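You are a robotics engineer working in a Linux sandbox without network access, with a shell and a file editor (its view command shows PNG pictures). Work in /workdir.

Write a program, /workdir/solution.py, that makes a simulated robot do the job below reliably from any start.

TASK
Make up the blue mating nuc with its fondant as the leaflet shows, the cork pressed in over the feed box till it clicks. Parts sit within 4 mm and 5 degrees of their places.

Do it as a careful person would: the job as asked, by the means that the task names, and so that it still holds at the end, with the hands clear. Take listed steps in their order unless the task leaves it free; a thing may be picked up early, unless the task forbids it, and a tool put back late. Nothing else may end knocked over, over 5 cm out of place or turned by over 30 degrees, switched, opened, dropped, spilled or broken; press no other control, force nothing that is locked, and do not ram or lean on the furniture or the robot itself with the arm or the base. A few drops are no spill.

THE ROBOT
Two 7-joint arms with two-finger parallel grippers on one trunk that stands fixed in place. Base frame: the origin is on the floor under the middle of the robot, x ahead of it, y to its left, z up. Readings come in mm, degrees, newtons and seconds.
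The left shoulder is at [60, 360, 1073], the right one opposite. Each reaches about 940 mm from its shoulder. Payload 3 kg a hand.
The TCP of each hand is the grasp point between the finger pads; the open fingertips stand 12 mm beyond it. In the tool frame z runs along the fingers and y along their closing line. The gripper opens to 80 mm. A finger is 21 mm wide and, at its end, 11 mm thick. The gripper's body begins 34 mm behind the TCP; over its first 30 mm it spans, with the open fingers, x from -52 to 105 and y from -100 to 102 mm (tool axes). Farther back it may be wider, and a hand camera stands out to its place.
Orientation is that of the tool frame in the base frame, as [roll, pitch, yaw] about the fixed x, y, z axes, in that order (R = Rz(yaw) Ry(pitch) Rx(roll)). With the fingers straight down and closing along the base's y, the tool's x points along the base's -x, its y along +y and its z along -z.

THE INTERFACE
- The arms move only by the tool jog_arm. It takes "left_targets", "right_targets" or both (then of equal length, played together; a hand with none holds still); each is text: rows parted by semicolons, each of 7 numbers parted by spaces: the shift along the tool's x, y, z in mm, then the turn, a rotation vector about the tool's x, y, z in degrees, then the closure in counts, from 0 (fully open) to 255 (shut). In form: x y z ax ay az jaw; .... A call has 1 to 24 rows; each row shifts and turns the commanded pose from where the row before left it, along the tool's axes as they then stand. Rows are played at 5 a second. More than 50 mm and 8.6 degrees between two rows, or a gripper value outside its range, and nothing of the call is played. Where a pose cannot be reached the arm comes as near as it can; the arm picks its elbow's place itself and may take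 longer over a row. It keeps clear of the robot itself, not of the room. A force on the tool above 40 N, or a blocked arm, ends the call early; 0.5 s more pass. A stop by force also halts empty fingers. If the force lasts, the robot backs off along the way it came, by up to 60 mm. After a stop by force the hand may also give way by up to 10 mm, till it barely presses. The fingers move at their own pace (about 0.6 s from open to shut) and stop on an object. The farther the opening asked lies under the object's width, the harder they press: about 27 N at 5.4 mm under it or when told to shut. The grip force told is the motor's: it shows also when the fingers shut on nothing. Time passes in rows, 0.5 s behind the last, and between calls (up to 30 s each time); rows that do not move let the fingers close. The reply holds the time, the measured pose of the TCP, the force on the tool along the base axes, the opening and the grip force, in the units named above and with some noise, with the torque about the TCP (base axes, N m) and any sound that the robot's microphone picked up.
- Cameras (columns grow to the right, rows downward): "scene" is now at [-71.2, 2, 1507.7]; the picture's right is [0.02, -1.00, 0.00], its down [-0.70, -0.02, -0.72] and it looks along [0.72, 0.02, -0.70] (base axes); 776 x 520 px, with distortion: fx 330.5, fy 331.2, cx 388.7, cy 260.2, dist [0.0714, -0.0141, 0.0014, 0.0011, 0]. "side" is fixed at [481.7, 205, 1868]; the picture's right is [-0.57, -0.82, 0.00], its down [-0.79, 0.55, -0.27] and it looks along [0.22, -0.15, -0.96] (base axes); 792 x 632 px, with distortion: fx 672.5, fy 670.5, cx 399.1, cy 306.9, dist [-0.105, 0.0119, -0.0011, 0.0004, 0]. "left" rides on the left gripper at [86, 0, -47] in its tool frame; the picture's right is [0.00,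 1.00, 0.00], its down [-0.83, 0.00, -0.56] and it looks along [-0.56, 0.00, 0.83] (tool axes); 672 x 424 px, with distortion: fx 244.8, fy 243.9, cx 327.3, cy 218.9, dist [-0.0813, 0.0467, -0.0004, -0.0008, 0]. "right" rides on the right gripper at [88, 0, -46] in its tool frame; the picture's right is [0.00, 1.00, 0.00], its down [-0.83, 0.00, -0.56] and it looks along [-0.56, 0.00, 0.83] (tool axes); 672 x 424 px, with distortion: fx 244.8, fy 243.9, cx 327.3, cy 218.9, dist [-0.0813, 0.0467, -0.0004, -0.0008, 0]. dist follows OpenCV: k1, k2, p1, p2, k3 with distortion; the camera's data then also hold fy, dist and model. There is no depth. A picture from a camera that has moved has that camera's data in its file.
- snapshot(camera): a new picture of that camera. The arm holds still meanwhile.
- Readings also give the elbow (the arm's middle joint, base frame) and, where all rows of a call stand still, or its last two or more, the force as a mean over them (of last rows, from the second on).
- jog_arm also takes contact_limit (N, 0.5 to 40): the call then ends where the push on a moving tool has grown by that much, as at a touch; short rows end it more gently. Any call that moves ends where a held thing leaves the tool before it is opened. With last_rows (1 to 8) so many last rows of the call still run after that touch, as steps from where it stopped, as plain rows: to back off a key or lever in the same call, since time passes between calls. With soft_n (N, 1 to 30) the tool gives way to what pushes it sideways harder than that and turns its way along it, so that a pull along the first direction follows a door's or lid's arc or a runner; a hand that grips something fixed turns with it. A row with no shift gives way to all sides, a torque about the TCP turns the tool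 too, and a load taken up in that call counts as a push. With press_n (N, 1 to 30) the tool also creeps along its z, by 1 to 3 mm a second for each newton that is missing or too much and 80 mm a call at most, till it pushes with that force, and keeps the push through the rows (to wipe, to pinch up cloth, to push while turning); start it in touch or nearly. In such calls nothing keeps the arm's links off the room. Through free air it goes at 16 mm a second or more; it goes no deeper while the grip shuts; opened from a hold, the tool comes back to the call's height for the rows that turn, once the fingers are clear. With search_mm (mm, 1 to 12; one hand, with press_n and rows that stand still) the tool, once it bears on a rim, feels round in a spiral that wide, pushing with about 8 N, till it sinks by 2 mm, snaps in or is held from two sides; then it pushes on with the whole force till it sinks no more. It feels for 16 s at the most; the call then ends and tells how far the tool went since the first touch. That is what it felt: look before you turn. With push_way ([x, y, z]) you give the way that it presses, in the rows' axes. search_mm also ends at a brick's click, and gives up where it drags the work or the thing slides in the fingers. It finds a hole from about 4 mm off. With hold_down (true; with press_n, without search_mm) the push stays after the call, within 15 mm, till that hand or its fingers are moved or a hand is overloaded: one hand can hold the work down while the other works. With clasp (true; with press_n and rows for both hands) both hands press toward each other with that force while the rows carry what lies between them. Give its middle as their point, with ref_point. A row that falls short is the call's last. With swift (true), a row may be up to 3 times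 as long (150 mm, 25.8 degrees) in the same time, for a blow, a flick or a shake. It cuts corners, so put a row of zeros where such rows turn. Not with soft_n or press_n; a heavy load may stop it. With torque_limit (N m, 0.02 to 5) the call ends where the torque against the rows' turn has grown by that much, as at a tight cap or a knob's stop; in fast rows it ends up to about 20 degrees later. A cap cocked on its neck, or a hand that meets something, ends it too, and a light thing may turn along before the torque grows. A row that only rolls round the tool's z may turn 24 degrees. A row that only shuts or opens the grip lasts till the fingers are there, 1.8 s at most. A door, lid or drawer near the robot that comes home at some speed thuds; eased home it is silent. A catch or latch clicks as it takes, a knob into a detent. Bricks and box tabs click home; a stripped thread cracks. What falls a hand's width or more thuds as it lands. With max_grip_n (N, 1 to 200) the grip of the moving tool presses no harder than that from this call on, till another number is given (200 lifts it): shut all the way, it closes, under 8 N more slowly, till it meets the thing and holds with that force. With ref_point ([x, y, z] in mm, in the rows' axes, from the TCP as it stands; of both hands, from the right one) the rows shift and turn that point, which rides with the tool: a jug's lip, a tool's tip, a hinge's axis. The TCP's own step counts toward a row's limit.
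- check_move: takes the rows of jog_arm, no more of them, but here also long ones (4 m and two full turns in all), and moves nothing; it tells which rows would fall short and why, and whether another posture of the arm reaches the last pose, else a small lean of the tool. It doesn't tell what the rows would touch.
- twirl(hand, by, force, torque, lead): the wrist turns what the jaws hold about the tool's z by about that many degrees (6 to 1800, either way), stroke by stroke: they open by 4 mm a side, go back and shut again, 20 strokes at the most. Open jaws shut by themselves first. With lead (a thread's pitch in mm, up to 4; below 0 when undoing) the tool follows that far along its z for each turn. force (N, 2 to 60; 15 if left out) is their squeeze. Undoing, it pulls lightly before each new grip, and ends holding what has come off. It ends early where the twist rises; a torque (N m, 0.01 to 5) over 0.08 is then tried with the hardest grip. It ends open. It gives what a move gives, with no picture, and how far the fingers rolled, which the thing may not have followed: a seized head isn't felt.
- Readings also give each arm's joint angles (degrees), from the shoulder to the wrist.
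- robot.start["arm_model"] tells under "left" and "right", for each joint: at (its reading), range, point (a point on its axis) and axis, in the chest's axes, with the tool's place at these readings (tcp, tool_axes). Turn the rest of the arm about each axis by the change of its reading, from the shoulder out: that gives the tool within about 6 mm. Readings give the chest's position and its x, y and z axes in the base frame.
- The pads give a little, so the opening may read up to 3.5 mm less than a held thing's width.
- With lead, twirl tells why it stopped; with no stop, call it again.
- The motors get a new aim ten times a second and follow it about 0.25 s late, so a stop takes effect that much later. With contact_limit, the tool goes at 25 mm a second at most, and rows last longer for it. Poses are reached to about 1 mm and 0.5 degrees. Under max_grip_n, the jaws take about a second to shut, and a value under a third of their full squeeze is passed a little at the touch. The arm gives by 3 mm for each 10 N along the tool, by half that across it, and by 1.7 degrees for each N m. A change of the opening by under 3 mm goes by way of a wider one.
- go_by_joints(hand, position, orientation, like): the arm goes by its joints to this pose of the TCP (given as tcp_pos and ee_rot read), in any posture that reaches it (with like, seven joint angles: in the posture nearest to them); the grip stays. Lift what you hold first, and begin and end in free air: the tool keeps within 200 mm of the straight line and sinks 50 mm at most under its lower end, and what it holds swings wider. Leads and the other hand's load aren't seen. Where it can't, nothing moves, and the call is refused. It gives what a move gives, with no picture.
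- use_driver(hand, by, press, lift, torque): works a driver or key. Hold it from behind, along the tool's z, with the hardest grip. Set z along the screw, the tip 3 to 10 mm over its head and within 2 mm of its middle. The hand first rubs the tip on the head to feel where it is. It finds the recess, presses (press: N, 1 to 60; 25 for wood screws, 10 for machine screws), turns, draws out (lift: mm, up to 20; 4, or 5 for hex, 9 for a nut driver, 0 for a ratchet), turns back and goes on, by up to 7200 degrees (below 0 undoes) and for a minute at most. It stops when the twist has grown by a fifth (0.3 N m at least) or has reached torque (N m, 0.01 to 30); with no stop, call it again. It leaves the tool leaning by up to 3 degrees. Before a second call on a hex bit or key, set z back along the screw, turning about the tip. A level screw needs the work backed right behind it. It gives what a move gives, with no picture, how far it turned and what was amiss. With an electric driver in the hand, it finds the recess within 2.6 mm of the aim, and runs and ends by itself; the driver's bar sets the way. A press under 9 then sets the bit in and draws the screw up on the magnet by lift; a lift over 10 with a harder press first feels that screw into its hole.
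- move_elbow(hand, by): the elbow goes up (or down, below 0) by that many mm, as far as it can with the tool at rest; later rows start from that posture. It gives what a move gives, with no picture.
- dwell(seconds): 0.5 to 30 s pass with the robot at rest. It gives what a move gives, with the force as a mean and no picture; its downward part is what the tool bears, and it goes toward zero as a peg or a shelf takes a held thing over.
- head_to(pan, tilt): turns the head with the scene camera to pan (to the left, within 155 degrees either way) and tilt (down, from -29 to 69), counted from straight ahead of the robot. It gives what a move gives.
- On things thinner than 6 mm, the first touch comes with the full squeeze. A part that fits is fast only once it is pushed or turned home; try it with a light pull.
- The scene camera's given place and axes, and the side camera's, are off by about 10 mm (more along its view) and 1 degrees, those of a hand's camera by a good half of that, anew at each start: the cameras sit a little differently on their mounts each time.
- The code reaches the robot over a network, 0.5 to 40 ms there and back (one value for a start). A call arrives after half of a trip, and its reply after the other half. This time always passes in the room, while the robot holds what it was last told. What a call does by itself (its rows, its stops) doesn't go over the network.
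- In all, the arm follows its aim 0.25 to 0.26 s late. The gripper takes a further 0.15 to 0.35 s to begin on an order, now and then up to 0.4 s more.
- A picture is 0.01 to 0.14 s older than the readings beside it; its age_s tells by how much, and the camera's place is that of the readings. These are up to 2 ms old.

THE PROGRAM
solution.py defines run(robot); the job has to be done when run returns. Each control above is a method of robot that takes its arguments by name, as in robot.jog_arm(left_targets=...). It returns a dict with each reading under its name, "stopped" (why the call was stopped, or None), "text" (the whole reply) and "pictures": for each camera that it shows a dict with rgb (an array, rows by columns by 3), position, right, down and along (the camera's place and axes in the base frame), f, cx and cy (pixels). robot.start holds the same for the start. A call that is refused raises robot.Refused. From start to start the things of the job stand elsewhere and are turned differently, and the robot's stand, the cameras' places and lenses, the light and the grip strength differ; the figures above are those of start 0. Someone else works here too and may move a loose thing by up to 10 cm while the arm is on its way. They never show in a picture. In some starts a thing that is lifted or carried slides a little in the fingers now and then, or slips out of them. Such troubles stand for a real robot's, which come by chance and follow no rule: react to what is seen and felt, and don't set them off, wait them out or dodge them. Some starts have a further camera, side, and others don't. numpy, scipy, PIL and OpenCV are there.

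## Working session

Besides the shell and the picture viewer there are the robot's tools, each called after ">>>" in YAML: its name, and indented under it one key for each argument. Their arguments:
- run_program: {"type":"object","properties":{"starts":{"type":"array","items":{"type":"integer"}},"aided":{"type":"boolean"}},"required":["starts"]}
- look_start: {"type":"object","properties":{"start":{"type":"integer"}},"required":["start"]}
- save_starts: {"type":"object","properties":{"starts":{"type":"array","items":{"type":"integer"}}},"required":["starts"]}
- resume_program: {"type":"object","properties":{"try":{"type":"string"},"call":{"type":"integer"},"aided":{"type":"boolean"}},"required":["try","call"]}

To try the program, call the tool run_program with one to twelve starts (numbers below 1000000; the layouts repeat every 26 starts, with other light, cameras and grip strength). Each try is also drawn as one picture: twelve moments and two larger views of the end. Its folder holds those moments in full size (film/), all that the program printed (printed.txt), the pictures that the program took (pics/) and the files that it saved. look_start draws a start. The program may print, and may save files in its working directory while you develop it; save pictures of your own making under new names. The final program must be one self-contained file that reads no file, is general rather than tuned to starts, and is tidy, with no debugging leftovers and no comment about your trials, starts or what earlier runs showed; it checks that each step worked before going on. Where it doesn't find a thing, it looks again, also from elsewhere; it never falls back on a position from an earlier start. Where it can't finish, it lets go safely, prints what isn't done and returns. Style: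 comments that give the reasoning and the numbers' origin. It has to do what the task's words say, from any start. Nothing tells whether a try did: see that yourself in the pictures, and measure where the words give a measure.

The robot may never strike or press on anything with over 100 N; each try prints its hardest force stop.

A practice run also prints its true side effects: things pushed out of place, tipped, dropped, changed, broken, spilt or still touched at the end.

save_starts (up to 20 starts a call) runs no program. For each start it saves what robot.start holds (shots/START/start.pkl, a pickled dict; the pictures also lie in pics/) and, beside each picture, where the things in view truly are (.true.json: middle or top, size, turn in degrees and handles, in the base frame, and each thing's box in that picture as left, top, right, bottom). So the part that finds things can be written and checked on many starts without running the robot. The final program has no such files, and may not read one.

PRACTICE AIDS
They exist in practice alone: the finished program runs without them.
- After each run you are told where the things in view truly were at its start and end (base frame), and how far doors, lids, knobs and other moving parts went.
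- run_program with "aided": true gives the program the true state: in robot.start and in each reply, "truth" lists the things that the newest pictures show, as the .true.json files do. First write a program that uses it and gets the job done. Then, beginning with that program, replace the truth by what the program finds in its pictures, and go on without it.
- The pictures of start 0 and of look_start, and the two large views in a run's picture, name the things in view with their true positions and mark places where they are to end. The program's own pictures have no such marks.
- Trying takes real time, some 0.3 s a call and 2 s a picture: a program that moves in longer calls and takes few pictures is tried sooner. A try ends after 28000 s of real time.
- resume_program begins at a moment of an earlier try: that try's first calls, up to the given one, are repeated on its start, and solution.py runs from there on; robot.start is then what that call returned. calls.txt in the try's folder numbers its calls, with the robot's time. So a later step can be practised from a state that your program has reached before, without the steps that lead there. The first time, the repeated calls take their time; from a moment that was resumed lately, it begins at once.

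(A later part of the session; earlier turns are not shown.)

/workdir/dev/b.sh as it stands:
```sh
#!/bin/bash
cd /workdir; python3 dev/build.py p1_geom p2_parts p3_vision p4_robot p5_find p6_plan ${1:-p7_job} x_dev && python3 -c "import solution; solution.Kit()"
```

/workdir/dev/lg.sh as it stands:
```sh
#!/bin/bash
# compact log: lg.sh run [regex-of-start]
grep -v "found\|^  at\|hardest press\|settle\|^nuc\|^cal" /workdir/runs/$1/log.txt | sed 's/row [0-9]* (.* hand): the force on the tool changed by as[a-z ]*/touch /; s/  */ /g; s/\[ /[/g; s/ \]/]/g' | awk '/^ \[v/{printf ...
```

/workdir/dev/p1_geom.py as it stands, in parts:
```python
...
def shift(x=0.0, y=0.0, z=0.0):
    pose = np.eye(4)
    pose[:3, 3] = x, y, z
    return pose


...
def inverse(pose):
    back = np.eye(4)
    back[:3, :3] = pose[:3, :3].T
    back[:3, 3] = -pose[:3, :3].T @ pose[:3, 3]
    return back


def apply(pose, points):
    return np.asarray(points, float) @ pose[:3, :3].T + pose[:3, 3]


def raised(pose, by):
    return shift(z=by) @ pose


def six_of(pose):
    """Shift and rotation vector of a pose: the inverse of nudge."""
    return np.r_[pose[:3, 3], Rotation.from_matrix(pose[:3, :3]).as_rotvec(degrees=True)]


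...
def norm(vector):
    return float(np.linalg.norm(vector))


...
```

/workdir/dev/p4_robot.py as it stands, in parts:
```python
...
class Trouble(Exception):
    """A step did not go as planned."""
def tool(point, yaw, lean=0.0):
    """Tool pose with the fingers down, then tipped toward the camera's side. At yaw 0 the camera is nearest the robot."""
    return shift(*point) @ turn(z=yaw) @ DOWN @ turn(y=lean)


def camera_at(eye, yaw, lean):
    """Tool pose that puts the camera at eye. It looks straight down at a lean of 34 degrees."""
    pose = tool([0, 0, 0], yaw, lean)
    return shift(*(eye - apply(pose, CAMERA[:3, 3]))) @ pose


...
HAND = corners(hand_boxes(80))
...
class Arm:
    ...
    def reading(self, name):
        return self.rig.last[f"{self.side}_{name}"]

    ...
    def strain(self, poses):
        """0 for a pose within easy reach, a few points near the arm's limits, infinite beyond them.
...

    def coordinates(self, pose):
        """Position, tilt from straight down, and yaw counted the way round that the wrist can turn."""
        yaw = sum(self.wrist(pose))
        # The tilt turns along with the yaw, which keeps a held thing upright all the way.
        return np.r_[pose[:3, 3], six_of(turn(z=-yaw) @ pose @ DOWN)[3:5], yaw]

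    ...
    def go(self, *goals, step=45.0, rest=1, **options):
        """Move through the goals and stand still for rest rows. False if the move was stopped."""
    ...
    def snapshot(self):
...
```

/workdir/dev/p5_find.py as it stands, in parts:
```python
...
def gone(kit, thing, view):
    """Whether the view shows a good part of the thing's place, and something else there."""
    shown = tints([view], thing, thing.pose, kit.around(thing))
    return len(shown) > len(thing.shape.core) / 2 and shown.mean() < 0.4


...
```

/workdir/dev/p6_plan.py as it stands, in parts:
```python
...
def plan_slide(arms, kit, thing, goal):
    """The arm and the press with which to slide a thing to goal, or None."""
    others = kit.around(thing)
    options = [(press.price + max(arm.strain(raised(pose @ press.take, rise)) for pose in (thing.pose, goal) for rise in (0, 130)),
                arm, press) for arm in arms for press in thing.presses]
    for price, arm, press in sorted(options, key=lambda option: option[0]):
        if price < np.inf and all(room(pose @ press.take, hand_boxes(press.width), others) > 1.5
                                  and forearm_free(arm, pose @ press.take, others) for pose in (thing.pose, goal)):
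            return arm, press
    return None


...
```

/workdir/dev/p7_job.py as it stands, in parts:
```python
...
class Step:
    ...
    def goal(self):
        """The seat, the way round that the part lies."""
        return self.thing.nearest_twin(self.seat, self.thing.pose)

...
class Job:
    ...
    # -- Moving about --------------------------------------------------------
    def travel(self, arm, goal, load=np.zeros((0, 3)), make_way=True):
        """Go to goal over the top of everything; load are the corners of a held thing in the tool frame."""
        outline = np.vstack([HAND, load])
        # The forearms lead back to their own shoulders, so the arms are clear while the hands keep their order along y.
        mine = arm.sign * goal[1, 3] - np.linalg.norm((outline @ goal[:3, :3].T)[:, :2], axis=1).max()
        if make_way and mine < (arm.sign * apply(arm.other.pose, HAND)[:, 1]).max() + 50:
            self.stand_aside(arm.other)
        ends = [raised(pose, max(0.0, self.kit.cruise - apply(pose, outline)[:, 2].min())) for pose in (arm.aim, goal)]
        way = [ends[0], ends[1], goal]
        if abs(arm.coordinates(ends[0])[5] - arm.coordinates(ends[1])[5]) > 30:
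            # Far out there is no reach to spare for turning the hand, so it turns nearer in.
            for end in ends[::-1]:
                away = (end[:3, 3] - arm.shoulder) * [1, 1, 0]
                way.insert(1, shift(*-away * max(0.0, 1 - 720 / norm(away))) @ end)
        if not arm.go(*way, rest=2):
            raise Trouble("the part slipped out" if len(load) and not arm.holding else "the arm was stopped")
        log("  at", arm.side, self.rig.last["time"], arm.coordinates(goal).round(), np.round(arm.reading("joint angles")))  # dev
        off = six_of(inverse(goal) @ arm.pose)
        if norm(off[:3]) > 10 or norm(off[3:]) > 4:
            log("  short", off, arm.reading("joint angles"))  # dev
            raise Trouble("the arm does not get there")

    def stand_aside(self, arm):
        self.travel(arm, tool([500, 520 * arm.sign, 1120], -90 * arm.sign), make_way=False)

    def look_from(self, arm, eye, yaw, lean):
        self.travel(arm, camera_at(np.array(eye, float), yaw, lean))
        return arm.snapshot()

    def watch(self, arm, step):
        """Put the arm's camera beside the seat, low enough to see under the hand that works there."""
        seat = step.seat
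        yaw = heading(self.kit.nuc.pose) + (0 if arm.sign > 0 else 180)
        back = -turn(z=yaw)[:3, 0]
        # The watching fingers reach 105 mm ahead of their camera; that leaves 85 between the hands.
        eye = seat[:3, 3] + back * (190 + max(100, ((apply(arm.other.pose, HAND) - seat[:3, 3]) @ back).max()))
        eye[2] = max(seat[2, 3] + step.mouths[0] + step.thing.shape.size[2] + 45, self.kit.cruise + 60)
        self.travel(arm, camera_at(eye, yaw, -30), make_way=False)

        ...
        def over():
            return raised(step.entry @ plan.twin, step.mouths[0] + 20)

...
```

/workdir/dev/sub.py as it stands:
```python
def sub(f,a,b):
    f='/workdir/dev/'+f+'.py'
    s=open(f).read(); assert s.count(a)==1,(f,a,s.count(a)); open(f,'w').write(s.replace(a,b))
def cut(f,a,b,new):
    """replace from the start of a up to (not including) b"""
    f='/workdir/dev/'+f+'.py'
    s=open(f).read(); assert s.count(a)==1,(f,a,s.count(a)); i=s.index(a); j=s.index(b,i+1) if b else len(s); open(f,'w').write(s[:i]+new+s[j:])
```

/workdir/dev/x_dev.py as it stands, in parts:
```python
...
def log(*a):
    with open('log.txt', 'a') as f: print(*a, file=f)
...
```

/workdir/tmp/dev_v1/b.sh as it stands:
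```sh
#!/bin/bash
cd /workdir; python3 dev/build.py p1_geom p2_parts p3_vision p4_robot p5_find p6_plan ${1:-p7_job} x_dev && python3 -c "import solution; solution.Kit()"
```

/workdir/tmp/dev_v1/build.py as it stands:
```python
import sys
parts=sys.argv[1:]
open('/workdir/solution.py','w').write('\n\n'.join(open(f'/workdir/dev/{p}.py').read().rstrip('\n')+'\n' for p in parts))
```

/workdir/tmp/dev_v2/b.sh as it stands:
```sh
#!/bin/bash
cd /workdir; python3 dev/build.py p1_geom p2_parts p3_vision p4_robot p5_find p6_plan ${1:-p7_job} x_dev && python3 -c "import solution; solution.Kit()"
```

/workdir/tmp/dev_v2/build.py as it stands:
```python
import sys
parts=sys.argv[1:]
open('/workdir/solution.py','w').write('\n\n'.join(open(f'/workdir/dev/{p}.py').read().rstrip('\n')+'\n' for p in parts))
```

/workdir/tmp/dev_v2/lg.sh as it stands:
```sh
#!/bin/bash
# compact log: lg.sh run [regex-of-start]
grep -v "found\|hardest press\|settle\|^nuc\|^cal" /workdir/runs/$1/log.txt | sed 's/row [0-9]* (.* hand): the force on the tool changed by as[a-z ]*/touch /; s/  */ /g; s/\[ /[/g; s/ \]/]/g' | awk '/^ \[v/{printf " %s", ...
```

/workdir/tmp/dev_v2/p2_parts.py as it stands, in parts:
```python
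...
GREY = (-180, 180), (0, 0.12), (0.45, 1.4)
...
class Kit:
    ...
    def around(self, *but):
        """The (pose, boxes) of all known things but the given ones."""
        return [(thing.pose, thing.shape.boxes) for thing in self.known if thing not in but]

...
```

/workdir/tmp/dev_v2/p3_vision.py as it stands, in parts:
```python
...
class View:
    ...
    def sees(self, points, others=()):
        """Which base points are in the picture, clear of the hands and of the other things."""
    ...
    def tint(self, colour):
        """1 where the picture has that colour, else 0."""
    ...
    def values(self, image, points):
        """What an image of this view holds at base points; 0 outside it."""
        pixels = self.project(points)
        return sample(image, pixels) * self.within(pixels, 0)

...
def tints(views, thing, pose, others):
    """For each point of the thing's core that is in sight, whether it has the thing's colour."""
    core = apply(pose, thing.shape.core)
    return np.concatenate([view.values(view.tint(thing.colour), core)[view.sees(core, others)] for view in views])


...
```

```bash
cd /workdir && python3 - <<'EOF'
exec(open('/workdir/dev/sub.py').read())
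cut('p7_job','    def travel(self','    def look_from','''    def travel(self, arm, goal, load=np.zeros((0, 3)), make_way=True):
        """Go to goal over the top of everything; load are the corners of a held thing in the tool frame."""
        outline = np.vstack([HAND, load])
        # The forearms lead back to their own shoulders, so the arms are clear while the hands keep their order along y.
        mine = arm.sign * goal[1, 3] - np.linalg.norm((outline @ goal[:3, :3].T)[:, :2], axis=1).max()
        if make_way and mine < (arm.sign * apply(arm.other.pose, HAND)[:, 1]).max() + 50:
            self.stand_aside(arm.other)

        def aloft(pose):
            return raised(pose, max(0.0, self.kit.cruise - apply(pose, outline)[:, 2].min()))

        for _ in range(2):
            way = [aloft(arm.aim), aloft(goal), goal]
            if abs(arm.coordinates(arm.aim)[5] - arm.coordinates(goal)[5]) > 30:
                # Far out there is no reach to spare for turning the hand, so it turns nearer in.
                way[1:1] = [arm.drawn_in(end, 720) for end in way[:2]]
            if not arm.go(*way, rest=2):
                raise Trouble("the part slipped out" if len(load) and not arm.holding else "the arm was stopped")
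            log("  at", arm.side, self.rig.last["time"], arm.coordinates(goal).round(), np.round(arm.reading("joint angles")))  # dev
            arm.tidy_elbow()
            off = six_of(inverse(goal) @ arm.pose)
            if norm(off[:3]) < 10 and norm(off[3:]) < 4:
                return
            log("  short", off, arm.reading("joint angles"))  # dev
            # The shoulder may have run into its stop, from which it is freed close in.
            arm.go(arm.drawn_in(aloft(arm.aim), 480), rest=2)
            arm.tidy_elbow()
        raise Trouble("the arm does not get there")

    def stand_aside(self, arm):
        self.travel(arm, tool([620, 660 * arm.sign, 1060], -90 * arm.sign), make_way=False)

''')
cut('p7_job','    def look_from','    def watch','''    def look_from(self, arm, eye, yaw, lean):
        """Take a picture from eye, or from as near to it as the arm comfortably reaches."""
        pose = camera_at(np.array(eye, float), yaw, lean)
        self.travel(arm, min((arm.drawn_in(pose, reach) for reach in range(900, 600, -15)), key=lambda pose: max(2, arm.strain(pose))))
        return arm.snapshot()

''')
sub('p4_robot','''    def coordinates(self''','''    def drawn_in(self, pose, reach):
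        """The pose, moved level toward the shoulder till it is within reach of it."""
        away = (pose[:3, 3] - self.shoulder) * [1, 1, 0]
        return shift(*-away * max(0.0, 1 - reach / norm(away))) @ pose

    def tidy_elbow(self):
        """Raise an elbow that hangs sideways while the upper arm leans back: reaching out so would turn the shoulder over."""
        for _ in range(2):
            lean, twist = self.reading("joint angles")[1:3]
            if lean < 0 and abs(twist) > 30:
                self.rig.last = self.rig.robot.move_elbow(hand=self.side, by=400)
                self.aim = self.pose
                log("  elbow", np.round(self.reading("joint angles")))  # dev

    def coordinates(self''')
sub('p5_find','''    """Whether the view shows a good part of the thing's place, and something else there."""
    shown = tints([view], thing, thing.pose, kit.around(thing))
    return len(shown) > len(thing.shape.core) / 2 and shown.mean() < 0.4''','''    """Whether the view shows a good part of the thing's place, and bare bench there rather than its colour."""
    core = apply(thing.pose, thing.shape.core)
    core = core[view.sees(core, kit.around(thing))]
    own, bare = (view.values(view.tint(colour), core).sum() for colour in (thing.colour, GREY))
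    return len(core) > len(thing.shape.core) / 2 and own < 0.4 * len(core) < bare''')
sub('p6_plan','''for rise in (0, 130)),
                arm, press)''','''for rise in (0, 130))
                + norm((arm.pose - goal)[:3, 3]) / 200, arm, press)''')
EOF
dev/b.sh && echo ok
```

```text
ok
```

>>> run_program:
  starts: [118,119,120,121,122,123,124,125,126,127,128,129]

```text
start 118: the program ran to its end; ended at 608 s after 358 calls; force stops 0; side effects: none; picture: runs/020_start118/film.png
truly, at the start (base frame, mm): mating nuc middle [633.0, -73.0, 800.0], turned -89.0 degrees; comb frame middle [644.0, 283.0, 811.0], turned -97.0 degrees; comb frame middle [639.0, 238.0, 811.0], turned -97.0 degrees; comb frame middle [634.0, 194.0, 811.0], turned -97.0 degrees; comb frame middle [629.0, 149.0, 811.0], turned -97.0 degrees; entrance gate middle [845.0, -27.0, 801.0], turned -113.0 degrees; queen excluder middle [823.0, -78.0, 799.0], turned -113.0 degrees; vent screen middle [802.0, -130.0, 780.0], turned -113.0 degrees; feed box middle [609.0, -301.0, 790.0], turned -140.0 degrees; fondant block middle [570.0, -512.0, 783.0], turned 13.0 degrees; fondant block middle [778.0, -526.0, 783.0], turned 157.0 degrees; inner cover middle [833.0, -330.0, 750.0], turned -94.0 degrees; nuc roof middle [846.0, 315.0, 769.0], turned 76.0 degrees; cork middle [644.0, -476.0, 750.0], turned 81.0 degrees; frame stand middle [637.0, 216.0, 796.0], turned -97.0 degrees
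truly, at the end (base frame, mm): mating nuc middle [633.0, -73.0, 800.0], turned -89.0 degrees; comb frame middle [634.0, -98.0, 812.0], turned 91.0 degrees; comb frame middle [632.0, -65.0, 812.0], turned -89.0 degrees; comb frame middle [632.0, 2.0, 812.0], turned 91.0 degrees; comb frame middle [631.0, -31.0, 812.0], turned -89.0 degrees; entrance gate middle [630.0, 28.0, 803.0], turned -89.0 degrees; queen excluder middle [635.0, -117.0, 805.0], turned -88.0 degrees; vent screen middle [636.0, -199.0, 824.0], turned 92.0 degrees; feed box middle [634.0, -155.0, 802.0], turned -89.0 degrees; fondant block middle [612.0, -157.0, 799.0], turned 91.0 degrees; fondant block middle [660.0, -154.0, 799.0], turned -89.0 degrees; inner cover middle [833.0, -330.0, 750.0], turned -94.0 degrees; nuc roof middle [846.0, 315.0, 769.0], turned 76.0 degrees; cork middle [644.0, -476.0, 750.0], turned 81.0 degrees; frame stand middle [637.0, 216.0, 796.0], turned -97.0 degrees; slotted block middle [823.0, -78.0, 753.0], turned -113.0 degrees
truly, parts that move: brown gift box right inner wall turns from 90 (shut) to 0 (open) degrees: -0 at the start, -0 to -0 on the way, -0 at the end
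CRASH Trouble('the comb frame would not go on its seat')

start 119: the program ran to its end; ended at 647 s after 393 calls; force stops 0; side effects: none; picture: runs/020_start119/film.png
truly, at the start (base frame, mm): mating nuc middle [646.0, 91.0, 800.0], turned -88.0 degrees; comb frame middle [647.0, 462.0, 811.0], turned -96.0 degrees; comb frame middle [642.0, 417.0, 811.0], turned -96.0 degrees; comb frame middle [637.0, 372.0, 811.0], turned -96.0 degrees; comb frame middle [632.0, 327.0, 811.0], turned -96.0 degrees; entrance gate middle [821.0, 130.0, 801.0], turned -83.0 degrees; queen excluder middle [827.0, 75.0, 799.0], turned -83.0 degrees; vent screen middle [834.0, 20.0, 780.0], turned -83.0 degrees; feed box middle [617.0, -117.0, 790.0], turned -95.0 degrees; fondant block middle [590.0, -209.0, 783.0], turned -178.0 degrees; fondant block middle [668.0, -282.0, 783.0], turned 179.0 degrees; inner cover middle [820.0, -218.0, 750.0], turned -105.0 degrees; nuc roof middle [841.0, 370.0, 769.0], turned -87.0 degrees; cork middle [598.0, -327.0, 750.0], turned 167.0 degrees; frame stand middle [640.0, 394.0, 796.0], turned -96.0 degrees; slotted block middle [828.0, 73.0, 753.0], turned -83.0 degrees
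truly, at the end (base frame, mm): mating nuc middle [646.0, 90.0, 800.0], turned -88.0 degrees; comb frame middle [645.0, 99.0, 812.0], turned -88.0 degrees; comb frame middle [644.0, 132.0, 812.0], turned -88.0 degrees; comb frame middle [645.0, 166.0, 812.0], turned -88.0 degrees; comb frame middle [647.0, 66.0, 812.0], turned 92.0 degrees; entrance gate middle [642.0, 192.0, 803.0], turned 92.0 degrees; queen excluder middle [648.0, 45.0, 805.0], turned -88.0 degrees; vent screen middle [650.0, -37.0, 824.0], turned -88.0 degrees; feed box middle [648.0, 9.0, 802.0], turned 92.0 degrees; fondant block middle [671.0, 9.0, 799.0], turned 91.0 degrees; fondant block middle [626.0, 8.0, 799.0], turned -88.0 degrees; inner cover middle [647.0, 79.0, 870.0], turned -88.0 degrees; nuc roof middle [646.0, 78.0, 880.0], turned -88.0 degrees; cork middle [649.0, 9.0, 869.0], turned 79.0 degrees; comb honey pack middle [655.0, 770.0, 749.0], turned -85.0 degrees; frame stand middle [640.0, 394.0, 796.0], turned -96.0 degrees

start 120: the program ran to its end; ended at 290 s after 174 calls; force stops 0; side effects: none; picture: runs/020_start120/film.png
truly, at the start (base frame, mm): mating nuc middle [649.0, 66.0, 800.0], turned -89.0 degrees; comb frame middle [657.0, 423.0, 811.0], turned -88.0 degrees; comb frame middle [659.0, 378.0, 811.0], turned -88.0 degrees; comb frame middle [660.0, 333.0, 811.0], turned -88.0 degrees; comb frame middle [662.0, 288.0, 811.0], turned -88.0 degrees; entrance gate middle [827.0, 95.0, 801.0], turned -86.0 degrees; queen excluder middle [831.0, 40.0, 799.0], turned -86.0 degrees; vent screen middle [835.0, -16.0, 780.0], turned -86.0 degrees; feed box middle [597.0, -184.0, 790.0], turned -97.0 degrees; fondant block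 middle [599.0, -287.0, 783.0], turned -41.0 degrees; fondant block middle [705.0, -183.0, 783.0], turned 64.0 degrees; inner cover middle [839.0, -257.0, 750.0], turned -87.0 degrees; nuc roof middle [838.0, 291.0, 769.0], turned -88.0 degrees; cork middle [719.0, -338.0, 750.0], turned -145.0 degrees; frame stand middle [660.0, 356.0, 796.0], turned -88.0 degrees
truly, at the end (base frame, mm): mating nuc middle [649.0, 66.0, 800.0], turned -90.0 degrees; comb frame middle [657.0, 423.0, 811.0], turned -88.0 degrees; comb frame middle [659.0, 378.0, 811.0], turned -88.0 degrees; comb frame middle [660.0, 333.0, 811.0], turned -88.0 degrees; comb frame middle [662.0, 288.0, 811.0], turned -88.0 degrees; entrance gate middle [648.0, 168.0, 803.0], turned -89.0 degrees; queen excluder middle [828.0, 87.0, 767.0], turned 87.0 degrees; vent screen middle [835.0, -16.0, 780.0], turned -86.0 degrees; feed box middle [597.0, -184.0, 790.0], turned -97.0 degrees; fondant block middle [599.0, -287.0, 783.0], turned -41.0 degrees; fondant block middle [705.0, -183.0, 783.0], turned 64.0 degrees; inner cover middle [839.0, -257.0, 750.0], turned -87.0 degrees; nuc roof middle [838.0, 291.0, 769.0], turned -88.0 degrees; cork middle [719.0, -338.0, 750.0], turned -145.0 degrees; frame stand middle [660.0, 356.0, 796.0], turned -88.0 degrees; slotted block middle [831.0, 39.0, 753.0], turned -86.0 degrees
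truly, parts that move: brown gift box right inner wall turns from 90 (shut) to 0 (open) degrees: -0 at the start, -0 to -0 on the way, -0 at the end
CRASH ValueError('matmul: Input operand 0 does not have enough dimensions (has 0, gufunc core with signature (n?,k),(k,m?)->(n?,m?) requires 1)')

start 121: the program ran to its end; ended at 979 s after 559 calls; force stops 0; side effects: none; picture: runs/020_start121/film.png
truly, at the start (base frame, mm): mating nuc middle [628.0, 28.0, 800.0], turned -80.0 degrees; comb frame middle [643.0, 379.0, 811.0], turned -96.0 degrees; comb frame middle [638.0, 334.0, 811.0], turned -96.0 degrees; comb frame middle [633.0, 290.0, 811.0], turned -96.0 degrees; comb frame middle [628.0, 245.0, 811.0], turned -96.0 degrees; entrance gate middle [811.0, 70.0, 801.0], turned -101.0 degrees; queen excluder middle [800.0, 16.0, 799.0], turned -101.0 degrees; vent screen middle [789.0, -38.0, 780.0], turned -101.0 degrees; feed box middle [665.0, -197.0, 790.0], turned -100.0 degrees; fondant block middle [693.0, -308.0, 783.0], turned -101.0 degrees; fondant block middle [783.0, -420.0, 783.0], turned 169.0 degrees; inner cover middle [836.0, -222.0, 750.0], turned -88.0 degrees; nuc roof middle [826.0, 274.0, 769.0], turned -94.0 degrees; cork middle [686.0, -428.0, 750.0], turned 38.0 degrees; frame stand middle [635.0, 312.0, 796.0], turned -96.0 degrees
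truly, at the end (base frame, mm): mating nuc middle [627.0, 28.0, 800.0], turned -80.0 degrees; comb frame middle [613.0, 101.0, 812.0], turned -80.0 degrees; comb frame middle [620.0, 69.0, 812.0], turned -80.0 degrees; comb frame middle [631.0, 3.0, 812.0], turned 100.0 degrees; comb frame middle [627.0, 37.0, 812.0], turned 100.0 degrees; entrance gate middle [610.0, 129.0, 803.0], turned 100.0 degrees; queen excluder middle [634.0, -16.0, 805.0], turned 100.0 degrees; vent screen middle [649.0, -97.0, 824.0], turned 100.0 degrees; feed box middle [642.0, -53.0, 802.0], turned -80.0 degrees; fondant block middle [666.0, -50.0, 799.0], turned -80.0 degrees; fondant block middle [618.0, -56.0, 799.0], turned -80.0 degrees; inner cover middle [630.0, 16.0, 870.0], turned -80.0 degrees; nuc roof middle [629.0, 16.0, 880.0], turned -80.0 degrees; cork middle [641.0, -53.0, 869.0], turned 107.0 degrees; comb honey pack middle [655.0, 720.0, 749.0], turned -85.0 degrees; brown gift box right inner wall middle [690.0, 853.0, 741.0], turned to -0.0 degrees (shut 90.0, open 0.0)
truly, parts that move: brown gift box right inner wall turns from 90 (shut) to 0 (open) degrees: -0 at the start, -0 to -0 on the way, -0 at the end

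start 122: the program ran to its end; ended at 422 s after 171 calls; force stops 0; side effects: none; picture: runs/020_start122/film.png
truly, at the start (base frame, mm): mating nuc middle [660.0, 33.0, 800.0], turned -87.0 degrees; comb frame middle [644.0, 365.0, 811.0], turned -95.0 degrees; comb frame middle [640.0, 320.0, 811.0], turned -95.0 degrees; comb frame middle [635.0, 275.0, 811.0], turned -95.0 degrees; comb frame middle [631.0, 230.0, 811.0], turned -95.0 degrees; entrance gate middle [887.0, 91.0, 801.0], turned -109.0 degrees; queen excluder middle [869.0, 39.0, 799.0], turned -109.0 degrees; vent screen middle [851.0, -14.0, 780.0], turned -109.0 degrees; feed box middle [674.0, -185.0, 790.0], turned -94.0 degrees; fondant block middle [649.0, -272.0, 783.0], turned -177.0 degrees; fondant block middle [657.0, -445.0, 783.0], turned 55.0 degrees; inner cover middle [849.0, -235.0, 750.0], turned -79.0 degrees; nuc roof middle [848.0, 291.0, 769.0], turned -94.0 degrees; cork middle [639.0, -342.0, 750.0], turned -177.0 degrees; frame stand middle [637.0, 298.0, 796.0], turned -95.0 degrees; slotted block middle [869.0, 37.0, 753.0], turned -109.0 degrees
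truly, at the end (base frame, mm): mating nuc middle [660.0, 33.0, 800.0], turned -87.0 degrees; comb frame middle [644.0, 365.0, 811.0], turned -95.0 degrees; comb frame middle [640.0, 320.0, 811.0], turned -95.0 degrees; comb frame middle [635.0, 275.0, 811.0], turned -95.0 degrees; comb frame middle [631.0, 230.0, 811.0], turned -95.0 degrees; entrance gate middle [655.0, 135.0, 803.0], turned 93.0 degrees; queen excluder middle [885.0, 91.0, 772.0], turned -19.0 degrees; vent screen middle [851.0, -14.0, 780.0], turned -109.0 degrees; feed box middle [674.0, -185.0, 790.0], turned -94.0 degrees; fondant block middle [649.0, -272.0, 783.0], turned -177.0 degrees; fondant block middle [657.0, -445.0, 783.0], turned 55.0 degrees; inner cover middle [849.0, -235.0, 750.0], turned -79.0 degrees; nuc roof middle [848.0, 291.0, 769.0], turned -94.0 degrees; cork middle [639.0, -342.0, 750.0], turned -177.0 degrees; frame stand middle [637.0, 298.0, 796.0], turned -95.0 degrees; comb honey pack middle [655.0, 720.0, 749.0], turned -85.0 degrees
truly, parts that move: brown gift box right inner wall turns from 90 (shut) to 0 (open) degrees: -0 at the start, -0 to -0 on the way, -0 at the end
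CRASH ValueError('matmul: Input operand 0 does not have enough dimensions (has 0, gufunc core with signature (n?,k),(k,m?)->(n?,m?) requires 1)')

start 123: the program ran to its end; ended at 1031 s after 616 calls; force stops 0; side effects: none; picture: runs/020_start123/film.png
truly, at the start (base frame, mm): mating nuc middle [661.0, 53.0, 800.0], turned -88.0 degrees; comb frame middle [650.0, 416.0, 811.0], turned -100.0 degrees; comb frame middle [643.0, 372.0, 811.0], turned -100.0 degrees; comb frame middle [635.0, 328.0, 811.0], turned -100.0 degrees; comb frame middle [627.0, 283.0, 811.0], turned -100.0 degrees; entrance gate middle [819.0, 60.0, 801.0], turned -89.0 degrees; queen excluder middle [821.0, 5.0, 799.0], turned -89.0 degrees; vent screen middle [822.0, -51.0, 780.0], turned -89.0 degrees; feed box middle [615.0, -162.0, 790.0], turned -104.0 degrees; fondant block middle [661.0, -257.0, 783.0], turned 14.0 degrees; fondant block middle [675.0, -383.0, 783.0], turned -28.0 degrees; inner cover middle [823.0, -273.0, 750.0], turned -92.0 degrees; nuc roof middle [844.0, 259.0, 769.0], turned -88.0 degrees; cork middle [597.0, -352.0, 750.0], turned 78.0 degrees; frame stand middle [639.0, 350.0, 796.0], turned -100.0 degrees
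truly, at the end (base frame, mm): mating nuc middle [662.0, 53.0, 800.0], turned -87.0 degrees; comb frame middle [650.0, 416.0, 811.0], turned -100.0 degrees; comb frame middle [643.0, 372.0, 811.0], turned -100.0 degrees; comb frame middle [635.0, 328.0, 811.0], turned -100.0 degrees; comb frame middle [627.0, 283.0, 811.0], turned -100.0 degrees; entrance gate middle [656.0, 155.0, 803.0], turned 93.0 degrees; queen excluder middle [664.0, 10.0, 805.0], turned -87.0 degrees; vent screen middle [668.0, -72.0, 824.0], turned -87.0 degrees; feed box middle [667.0, -29.0, 802.0], turned 93.0 degrees; fondant block middle [660.0, -255.0, 783.0], turned 13.0 degrees; fondant block middle [694.0, -32.0, 799.0], turned 93.0 degrees; inner cover middle [823.0, -273.0, 750.0], turned -92.0 degrees; nuc roof middle [844.0, 259.0, 769.0], turned -88.0 degrees; cork middle [597.0, -352.0, 750.0], turned 78.0 degrees; frame stand middle [639.0, 350.0, 796.0], turned -100.0 degrees
truly, parts that move: brown gift box right inner wall turns from 90 (shut) to 0 (open) degrees: -0 at the start, -0 to -0 on the way, -0 at the end
CRASH Trouble('the fondant block would not go on its seat')

start 124: the program ran to its end; ended at 524 s after 278 calls; force stops 0; side effects: none; picture: runs/020_start124/film.png
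truly, at the start (base frame, mm): mating nuc middle [658.0, 20.0, 800.0], turned -89.0 degrees; comb frame middle [644.0, 341.0, 811.0], turned -83.0 degrees; comb frame middle [649.0, 296.0, 811.0], turned -83.0 degrees; comb frame middle [654.0, 251.0, 811.0], turned -83.0 degrees; comb frame middle [659.0, 207.0, 811.0], turned -83.0 degrees; entrance gate middle [803.0, 81.0, 801.0], turned -64.0 degrees; queen excluder middle [827.0, 31.0, 799.0], turned -64.0 degrees; vent screen middle [852.0, -19.0, 780.0], turned -64.0 degrees; feed box middle [610.0, -238.0, 790.0], turned -4.0 degrees; fondant block middle [600.0, -361.0, 783.0], turned 169.0 degrees; fondant block middle [737.0, -235.0, 783.0], turned 15.0 degrees; inner cover middle [875.0, -222.0, 750.0], turned -81.0 degrees; nuc roof middle [849.0, 328.0, 769.0], turned -88.0 degrees; cork middle [718.0, -422.0, 750.0], turned 120.0 degrees; frame stand middle [652.0, 274.0, 796.0], turned -83.0 degrees; slotted block middle [828.0, 30.0, 753.0], turned -64.0 degrees
truly, at the end (base frame, mm): mating nuc middle [658.0, 18.0, 800.0], turned -89.0 degrees; comb frame middle [644.0, 341.0, 811.0], turned -83.0 degrees; comb frame middle [649.0, 296.0, 811.0], turned -83.0 degrees; comb frame middle [654.0, 251.0, 811.0], turned -83.0 degrees; comb frame middle [659.0, 207.0, 811.0], turned -83.0 degrees; entrance gate middle [657.0, 121.0, 803.0], turned 91.0 degrees; queen excluder middle [659.0, -26.0, 805.0], turned -89.0 degrees; vent screen middle [661.0, -108.0, 824.0], turned 91.0 degrees; feed box middle [659.0, -63.0, 802.0], turned -89.0 degrees; fondant block middle [637.0, -60.0, 799.0], turned -89.0 degrees; fondant block middle [685.0, -64.0, 799.0], turned 91.0 degrees; inner cover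 middle [875.0, -222.0, 750.0], turned -81.0 degrees; nuc roof middle [849.0, 328.0, 769.0], turned -88.0 degrees; cork middle [718.0, -422.0, 750.0], turned 120.0 degrees; frame stand middle [652.0, 274.0, 796.0], turned -83.0 degrees
truly, parts that move: brown gift box right inner wall turns from 90 (shut) to 0 (open) degrees: -0 at the start, -0 to -0 on the way, -0 at the end
CRASH Trouble('the fondant block would not go on its seat')

start 125: the program ran to its end; ended at 760 s after 456 calls; force stops 0; side effects: none; picture: runs/020_start125/film.png
truly, at the start (base frame, mm): mating nuc middle [650.0, 62.0, 800.0], turned -94.0 degrees; comb frame middle [629.0, 421.0, 811.0], turned -76.0 degrees; comb frame middle [640.0, 378.0, 811.0], turned -76.0 degrees; comb frame middle [650.0, 334.0, 811.0], turned -76.0 degrees; comb frame middle [661.0, 290.0, 811.0], turned -76.0 degrees; entrance gate middle [816.0, 77.0, 801.0], turned -67.0 degrees; queen excluder middle [837.0, 26.0, 799.0], turned -67.0 degrees; vent screen middle [859.0, -25.0, 780.0], turned -67.0 degrees; feed box middle [619.0, -175.0, 790.0], turned -167.0 degrees; fondant block middle [735.0, -422.0, 783.0], turned 165.0 degrees; fondant block middle [716.0, -215.0, 783.0], turned -114.0 degrees; inner cover middle [832.0, -234.0, 750.0], turned -90.0 degrees; nuc roof middle [839.0, 292.0, 769.0], turned -90.0 degrees; cork middle [606.0, -307.0, 750.0], turned 24.0 degrees; comb honey pack middle [655.0, 720.0, 749.0], turned -85.0 degrees
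truly, at the end (base frame, mm): mating nuc middle [649.0, 62.0, 800.0], turned -94.0 degrees; comb frame middle [653.0, 104.0, 812.0], turned 85.0 degrees; comb frame middle [655.0, 137.0, 812.0], turned 86.0 degrees; comb frame middle [649.0, 71.0, 812.0], turned 86.0 degrees; comb frame middle [648.0, 37.0, 812.0], turned -94.0 degrees; entrance gate middle [656.0, 163.0, 803.0], turned 86.0 degrees; queen excluder middle [646.0, 18.0, 805.0], turned -94.0 degrees; vent screen middle [639.0, -64.0, 824.0], turned 86.0 degrees; feed box middle [643.0, -21.0, 802.0], turned 86.0 degrees; fondant block middle [667.0, -20.0, 799.0], turned -93.0 degrees; fondant block middle [620.0, -15.0, 799.0], turned -94.0 degrees; inner cover middle [649.0, 50.0, 870.0], turned -94.0 degrees; nuc roof middle [647.0, 51.0, 880.0], turned -94.0 degrees; cork middle [644.0, -20.0, 869.0], turned 0.0 degrees; comb honey pack middle [655.0, 720.0, 749.0], turned -85.0 degrees; brown gift box right inner wall middle [690.0, 853.0, 741.0], turned to -0.0 degrees (shut 90.0, open 0.0)
truly, parts that move: brown gift box right inner wall turns from 90 (shut) to 0 (open) degrees: -0 at the start, -0 to -0 on the way, -0 at the end

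start 126: the program ran to its end; ended at 495 s after 236 calls; force stops 0; side effects: none; picture: runs/020_start126/film.png
truly, at the start (base frame, mm): mating nuc middle [639.0, 161.0, 800.0], turned -97.0 degrees; comb frame middle [673.0, 514.0, 811.0], turned -88.0 degrees; comb frame middle [674.0, 469.0, 811.0], turned -88.0 degrees; comb frame middle [675.0, 424.0, 811.0], turned -88.0 degrees; comb frame middle [677.0, 379.0, 811.0], turned -88.0 degrees; entrance gate middle [811.0, 160.0, 801.0], turned -94.0 degrees; queen excluder middle [807.0, 105.0, 799.0], turned -94.0 degrees; vent screen middle [804.0, 50.0, 780.0], turned -94.0 degrees; feed box middle [634.0, -72.0, 790.0], turned -95.0 degrees; fondant block middle [704.0, -302.0, 783.0], turned 12.0 degrees; fondant block middle [594.0, -155.0, 783.0], turned -96.0 degrees; inner cover middle [845.0, -149.0, 750.0], turned 98.0 degrees; nuc roof middle [949.0, 472.0, 769.0], turned 107.0 degrees; cork middle [609.0, -240.0, 750.0], turned 51.0 degrees; frame stand middle [675.0, 446.0, 796.0], turned -88.0 degrees
truly, at the end (base frame, mm): mating nuc middle [639.0, 161.0, 800.0], turned -97.0 degrees; comb frame middle [673.0, 514.0, 811.0], turned -88.0 degrees; comb frame middle [674.0, 469.0, 811.0], turned -88.0 degrees; comb frame middle [675.0, 424.0, 811.0], turned -88.0 degrees; comb frame middle [677.0, 379.0, 811.0], turned -88.0 degrees; entrance gate middle [650.0, 263.0, 803.0], turned -97.0 degrees; queen excluder middle [634.0, 116.0, 805.0], turned 83.0 degrees; vent screen middle [623.0, 35.0, 824.0], turned -97.0 degrees; feed box middle [629.0, 79.0, 802.0], turned 84.0 degrees; fondant block middle [652.0, 73.0, 799.0], turned 83.0 degrees; fondant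 block middle [594.0, -155.0, 783.0], turned -96.0 degrees; inner cover middle [845.0, -149.0, 750.0], turned 98.0 degrees; nuc roof middle [949.0, 472.0, 769.0], turned 107.0 degrees; cork middle [609.0, -240.0, 750.0], turned 51.0 degrees; frame stand middle [675.0, 446.0, 796.0], turned -88.0 degrees; slotted block middle [807.0, 102.0, 753.0], turned -94.0 degrees
CRASH Trouble('the fondant block would not go on its seat')

start 127: the program ran to its end; ended at 452 s after 222 calls; force stops 0; side effects: none; picture: runs/020_start127/film.png
truly, at the start (base frame, mm): mating nuc middle [645.0, -32.0, 800.0], turned -92.0 degrees; comb frame middle [651.0, 291.0, 811.0], turned -86.0 degrees; comb frame middle [654.0, 246.0, 811.0], turned -86.0 degrees; comb frame middle [658.0, 202.0, 811.0], turned -86.0 degrees; comb frame middle [661.0, 157.0, 811.0], turned -86.0 degrees; entrance gate middle [841.0, -1.0, 801.0], turned -104.0 degrees; queen excluder middle [828.0, -54.0, 799.0], turned -104.0 degrees; vent screen middle [815.0, -108.0, 780.0], turned -104.0 degrees; feed box middle [616.0, -255.0, 790.0], turned 25.0 degrees; fondant block middle [728.0, -304.0, 783.0], turned 29.0 degrees; fondant block middle [611.0, -384.0, 783.0], turned -44.0 degrees; inner cover middle [852.0, -376.0, 750.0], turned 92.0 degrees; nuc roof middle [845.0, 216.0, 769.0], turned -83.0 degrees; cork middle [723.0, -519.0, 750.0], turned -19.0 degrees; frame stand middle [656.0, 224.0, 796.0], turned -86.0 degrees; slotted block middle [828.0, -56.0, 753.0], turned -104.0 degrees
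truly, at the end (base frame, mm): mating nuc middle [645.0, -32.0, 800.0], turned -92.0 degrees; comb frame middle [651.0, 291.0, 811.0], turned -86.0 degrees; comb frame middle [654.0, 246.0, 811.0], turned -86.0 degrees; comb frame middle [658.0, 202.0, 811.0], turned -86.0 degrees; comb frame middle [661.0, 157.0, 811.0], turned -86.0 degrees; entrance gate middle [650.0, 69.0, 803.0], turned -92.0 degrees; queen excluder middle [644.0, -76.0, 805.0], turned -92.0 degrees; vent screen middle [641.0, -159.0, 824.0], turned 88.0 degrees; feed box middle [643.0, -113.0, 802.0], turned 88.0 degrees; fondant block middle [728.0, -304.0, 783.0], turned 29.0 degrees; fondant block middle [667.0, -111.0, 799.0], turned 88.0 degrees; inner cover middle [852.0, -376.0, 750.0], turned 92.0 degrees; nuc roof middle [845.0, 216.0, 769.0], turned -83.0 degrees; cork middle [723.0, -519.0, 750.0], turned -19.0 degrees; frame stand middle [656.0, 224.0, 796.0], turned -86.0 degrees
truly, parts that move: brown gift box right inner wall turns from 90 (shut) to 0 (open) degrees: -0 at the start, -0 to -0 on the way, -0 at the end
CRASH Trouble('the fondant block would not go on its seat')

start 128: the program ran to its end; ended at 734 s after 444 calls; force stops 0; side effects: none; picture: runs/020_start128/film.png
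truly, at the start (base frame, mm): mating nuc middle [625.0, 152.0, 800.0], turned -91.0 degrees; comb frame middle [634.0, 500.0, 811.0], turned -79.0 degrees; comb frame middle [642.0, 455.0, 811.0], turned -79.0 degrees; comb frame middle [651.0, 411.0, 811.0], turned -79.0 degrees; comb frame middle [660.0, 367.0, 811.0], turned -79.0 degrees; entrance gate middle [801.0, 144.0, 801.0], turned -93.0 degrees; queen excluder middle [798.0, 89.0, 799.0], turned -93.0 degrees; vent screen middle [795.0, 34.0, 780.0], turned -93.0 degrees; feed box middle [654.0, -56.0, 790.0], turned -81.0 degrees; fondant block middle [592.0, -172.0, 783.0], turned 40.0 degrees; fondant block middle [684.0, -154.0, 783.0], turned 18.0 degrees; inner cover middle [840.0, -176.0, 750.0], turned 71.0 degrees; nuc roof middle [868.0, 328.0, 769.0], turned -87.0 degrees; cork middle [670.0, -226.0, 750.0], turned -2.0 degrees; frame stand middle [647.0, 433.0, 796.0], turned -79.0 degrees
truly, at the end (base frame, mm): mating nuc middle [624.0, 151.0, 800.0], turned -91.0 degrees; comb frame middle [623.0, 128.0, 812.0], turned 89.0 degrees; comb frame middle [624.0, 160.0, 812.0], turned -91.0 degrees; comb frame middle [626.0, 193.0, 812.0], turned 89.0 degrees; comb frame middle [626.0, 226.0, 812.0], turned -91.0 degrees; entrance gate middle [626.0, 253.0, 803.0], turned -91.0 degrees; queen excluder middle [624.0, 107.0, 805.0], turned 89.0 degrees; vent screen middle [623.0, 25.0, 824.0], turned -91.0 degrees; feed box middle [623.0, 69.0, 802.0], turned -91.0 degrees; fondant block middle [599.0, 70.0, 799.0], turned 89.0 degrees; fondant block middle [648.0, 69.0, 799.0], turned 89.0 degrees; inner cover middle [624.0, 139.0, 870.0], turned -91.0 degrees; nuc roof middle [625.0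, 137.0, 880.0], turned -91.0 degrees; cork middle [623.0, 69.0, 869.0], turned -43.0 degrees; comb honey pack middle [655.0, 820.0, 749.0], turned -85.0 degrees; frame stand middle [647.0, 433.0, 796.0], turned -79.0 degrees

start 129: the program ran to its end; ended at 213 s after 87 calls; force stops 0; side effects: none; picture: runs/020_start129/film.png
truly, at the start (base frame, mm): mating nuc middle [632.0, 57.0, 800.0], turned -87.0 degrees; comb frame middle [625.0, 411.0, 811.0], turned -93.0 degrees; comb frame middle [623.0, 366.0, 811.0], turned -93.0 degrees; comb frame middle [620.0, 321.0, 811.0], turned -93.0 degrees; comb frame middle [618.0, 277.0, 811.0], turned -93.0 degrees; entrance gate middle [828.0, 93.0, 801.0], turned -68.0 degrees; queen excluder middle [848.0, 42.0, 799.0], turned -68.0 degrees; vent screen middle [869.0, -10.0, 780.0], turned -68.0 degrees; feed box middle [677.0, -416.0, 790.0], turned -145.0 degrees; fondant block middle [600.0, -279.0, 783.0], turned -34.0 degrees; fondant block middle [686.0, -263.0, 783.0], turned 89.0 degrees; inner cover middle [843.0, -214.0, 750.0], turned -82.0 degrees; nuc roof middle [820.0, 314.0, 769.0], turned -90.0 degrees; cork middle [686.0, -150.0, 750.0], turned -13.0 degrees; frame stand middle [622.0, 344.0, 796.0], turned -93.0 degrees
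truly, at the end (base frame, mm): mating nuc middle [632.0, 56.0, 800.0], turned -86.0 degrees; comb frame middle [625.0, 411.0, 811.0], turned -93.0 degrees; comb frame middle [623.0, 366.0, 811.0], turned -93.0 degrees; comb frame middle [620.0, 321.0, 811.0], turned -93.0 degrees; comb frame middle [618.0, 277.0, 811.0], turned -93.0 degrees; entrance gate middle [626.0, 158.0, 803.0], turned 94.0 degrees; queen excluder middle [848.0, 42.0, 799.0], turned -69.0 degrees; vent screen middle [869.0, -10.0, 780.0], turned -69.0 degrees; feed box middle [677.0, -416.0, 790.0], turned -145.0 degrees; fondant block middle [600.0, -279.0, 783.0], turned -34.0 degrees; fondant block middle [686.0, -263.0, 783.0], turned 89.0 degrees; inner cover middle [843.0, -214.0, 750.0], turned -82.0 degrees; nuc roof middle [820.0, 314.0, 769.0], turned -90.0 degrees; cork middle [686.0, -150.0, 750.0], turned -13.0 degrees; frame stand middle [622.0, 344.0, 796.0], turned -93.0 degrees
truly, parts that move: brown gift box right inner wall turns from 90 (shut) to 0 (open) degrees: -0 at the start, -0 to -0 on the way, -0 at the end
CRASH Trouble('the vent screen would not go on its seat')
```

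```bash
cd /workdir; for s in 120 122; do echo == $s; dev/lg.sh 020_start$s | awk '/STEP queen/{p=1} p' | head -24; done; echo == 129; dev/lg.sh 020_start129 | awk '/STEP (queen|vent)/{p=1} p' | head -12; grep found runs/020_start129/log.txt | sed -n 10,13p
```

```text
== 120
STEP queen excluder t 111.6
 plan left [826. 38.2 842.8 -0. 25. -175.9] open 19 price 2.5 [v6]
 see slotted block [1. 0.7 0.5] 0.91 [v7]
 see slotted block [-0.5 -0.4 -0.3] 0.9
 grip 2.6 22.1 [0.3, 0.0, 0.2]
 held [-0.4 0.1 1. 0.9 0.2 0.3] 0.92
 see slotted block [0. -0.3 -0.1] 0.94 [v8]
 STOP left touch [821.3 92. 863.] goal [821.1 91.5 858.8] [-0.5, 0.1, 0.3]
 held [-0.3 -0.2 0.6 1. 0.4 0.5] 0.91
 see slotted block [-0. 0.1 -0.] 0.94 [v9]
 STOP left touch [823. 91.9 862.9] goal [822. 92.3 847.1] [0.0, -0.1, 1.1]
 held [-0.1 0. 0.2 -0.1 0. 0.] 0.92
 see slotted block [0.1 0.1 -0.] 0.94 [v10]
 STOP left touch [822.6 93.6 863.4] goal [823.4 92.7 860.3] [-0.5, 0.3, -0.4]
 held [0.1 -0. -0.1 0.1 -0.2 -0.1] 0.9
 see slotted block [-0.2 0. 0.] 0.92 [v11]
 STOP left touch [821.9 92.8 863.1] goal [821.6 93.1 860.6] [1.2, 0.4, -0.4]
 held [-0.3 -0. -0.5 -0.1 0.2 0.] 0.9
 see slotted block [0.1 -0.2 -0.1] 0.94 [v12]
 STOP left touch [821.3 93.6 863.2] goal [821.4 92.9 859.6] [-0.2, 0.1, 0.1]
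 held [0.4 -0. 0.4 -0.1 -0.2 0.] 0.88
 see slotted block [0.1 0.1 0.] 0.96 [v13]
 STOP left touch [823.9 93.1 862.9] goal [823.4 93.2 847.4] [0.3, -0.3, 0.8]
 held [-0.1 0. -0.2 0. 0. -0.] 0.94
== 122
STEP queen excluder t 114.5
 plan left [863.5 38.5 842.5 -0. -30. -19.3] open 19 price 7.0 [v6]
 see slotted block [-0. 0.3 -0.1] 0.96 [v7]
 see slotted block [0.2 -0.2 0.1] 0.87
 grip 2.1 33.7 [0.9, 0.2, 0.2]
 HEARD 139.5 ['right hand out of reach, approached as far as the arm can: row 13 (row 13: the arm is stretched; short by 7.0 mm and 0.0 degrees)'] None
 short [60.7 44.2 -51.9 0.3 4.5 0.4] [6.2, 69.2, 1.9, 25.7, 23.7, 83.3, -87.7]
 HEARD 145.1 ['right hand out of reach, approached as far as the arm can: row 8 (row 8: the arm is stretched; short by 7.0 mm and 0.0 degrees)'] None
 short [15.2 47.6 -12.1 -0. 0.5 0.1] [9.5, 70.5, 2.7, 26.2, 27.0, 80.2, -86.0]
TROUBLE queen excluder the arm does not get there t 148.2
 HEARD 153.4 ['right hand out of reach, approached as far as the arm can: row 9 (row 9: the arm is stretched; short by 24.0 mm and 0.0 degrees)'] None
 short [2.7 23.4 -1.5 0. -0. 0.] [6.6, 70.1, 3.7, 27.3, 26.7, 80.8, -88.7]
 HEARD 159.7 ['right hand out of reach, approached as far as the arm can: row 9 (row 9: the arm is stretched; short by 24.0 mm and 0.0 degrees)'] None
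 short [5.8 22.7 -0.5 0.1 -0.2 0.1] [6.6, 71.3, 2.8, 25.5, 27.7, 81.4, -88.7]
 STOP left touch [863.7 38. 849.] goal [863.7 38.5 840.3] [-0.5, 0.3, -0.6] [v8]
 plan left [863.3 39. 842.5 -0. -30. -19.1] open 19 price 7.1 [v9]
 see slotted block [-0.7 -0. -0.3] 0.93 [v10]
 see slotted block [-0.1 0. 0.1] 0.84
 grip 2.3 34.4 [0.7, -0.1, 0.1]
 HEARD 212.6 ['right hand out of reach, approached as far as the arm can: row 17 (row 17: the arm is stretched; short by 11.0 mm and 0.0 degrees)'] None
 short [7.7 50.6 -2.8 -0.2 0.6 0.1] [8.5, 70.4, 9.3, 27.4, 20.8, 78.8, -84.8]
 HEARD 218.2 ['right hand out of reach, approached as far as the arm can: row 8 (row 8: the arm is stretched; short by 8.0 mm and 0.0 degrees)'] None
 short [13.5 48.3 -6.3 0.1 -0.2 -0.2] [7.9, 72.3, 9.8, 24.2, 20.8, 79.9, -85.3]
TROUBLE queen excluder the arm does not get there t 221.4
== 129
STEP vent screen t 131.2
TROUBLE vent screen no hand gets at the vent screen t 131.2 [v7]
TROUBLE vent screen no hand gets at the vent screen t 141.9 [v8]
TROUBLE vent screen no hand gets at the vent screen t 153.7 [v9]
TROUBLE vent screen no hand gets at the vent screen t 166.6 [v10]
TROUBLE vent screen no hand gets at the vent screen t 177.9 [v11]
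TROUBLE vent screen no hand gets at the vent screen t 190.6 [v12]
TROUBLE vent screen no hand gets at the vent screen t 204.1 [v13]
Traceback (most recent call last):
 File "solution.py", line 1666, in guarded
 f()
 ~^^
```

```bash
cd /workdir && for s in 118 119 121 123 124 125 126 127 128; do echo == $s; grep "TROUBLE\|elbow\|short\|unsure\|HEARD" runs/020_start$s/log.txt | grep -v "hardest\|heard: snap" | cut -c1-120 | uniq -w 40 -c | head -9; done
```

```text
== 118
      1 TROUBLE comb frame the part slipped out t 551.7
      6 TROUBLE comb frame no hand gets at the comb frame t 559.2
== 119
== 121
      1   HEARD 148.7 ['right hand out of reach, approached as far as the arm can: row 14 (row 14: the arm is stretched; short b
      1   short [ 12.2   9.8 -10.    0.3   1.    0.4] [8.4, 69.2, 2.7, 27.8, 26.6, 83.8, -93.4]
      1   HEARD 154.4 ['right hand out of reach, approached as far as the arm can: row 8 (row 8: the arm is stretched; short by 
      1   short [ 1.1 10.7 -1.7 -0.1  0.1  0. ] [9.1, 70.5, 3.2, 25.9, 27.0, 84.4, -92.8]
      1 TROUBLE queen excluder the arm does not get there t 157.5
      1   HEARD 201.2 ['right hand out of reach, approached as far as the arm can: row 16 (row 16: the arm is stretched; short b
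      1   short [ 4.7 10.   2.9 -0.1 -0.   0. ] [6.7, 70.4, 9.5, 27.3, 21.2, 83.2, -92.7]
      1   HEARD 206.9 ['right hand out of reach, approached as far as the arm can: row 8 (row 8: the arm is stretched; short by 
      1   short [-3.3 10.   3.  -0.   0.3  0.1] [6.0, 70.6, 14.2, 26.9, 16.5, 83.0, -91.2]
== 123
      1   HEARD 335.1 ['heard: thud'] thud
      1 TROUBLE fondant block the part slipped out t 335.1
      6 TROUBLE fondant block it does not go in t 439.3
== 124
      6 TROUBLE fondant block no hand gets at the fondant block t 436.3
== 125
== 126
      6 TROUBLE fondant block no hand gets at the fondant block t 384.3
== 127
      6 TROUBLE fondant block no hand gets at the fondant block t 364.9
== 128
      1 TROUBLE feed box the feed box is not where it was t 241.3
```

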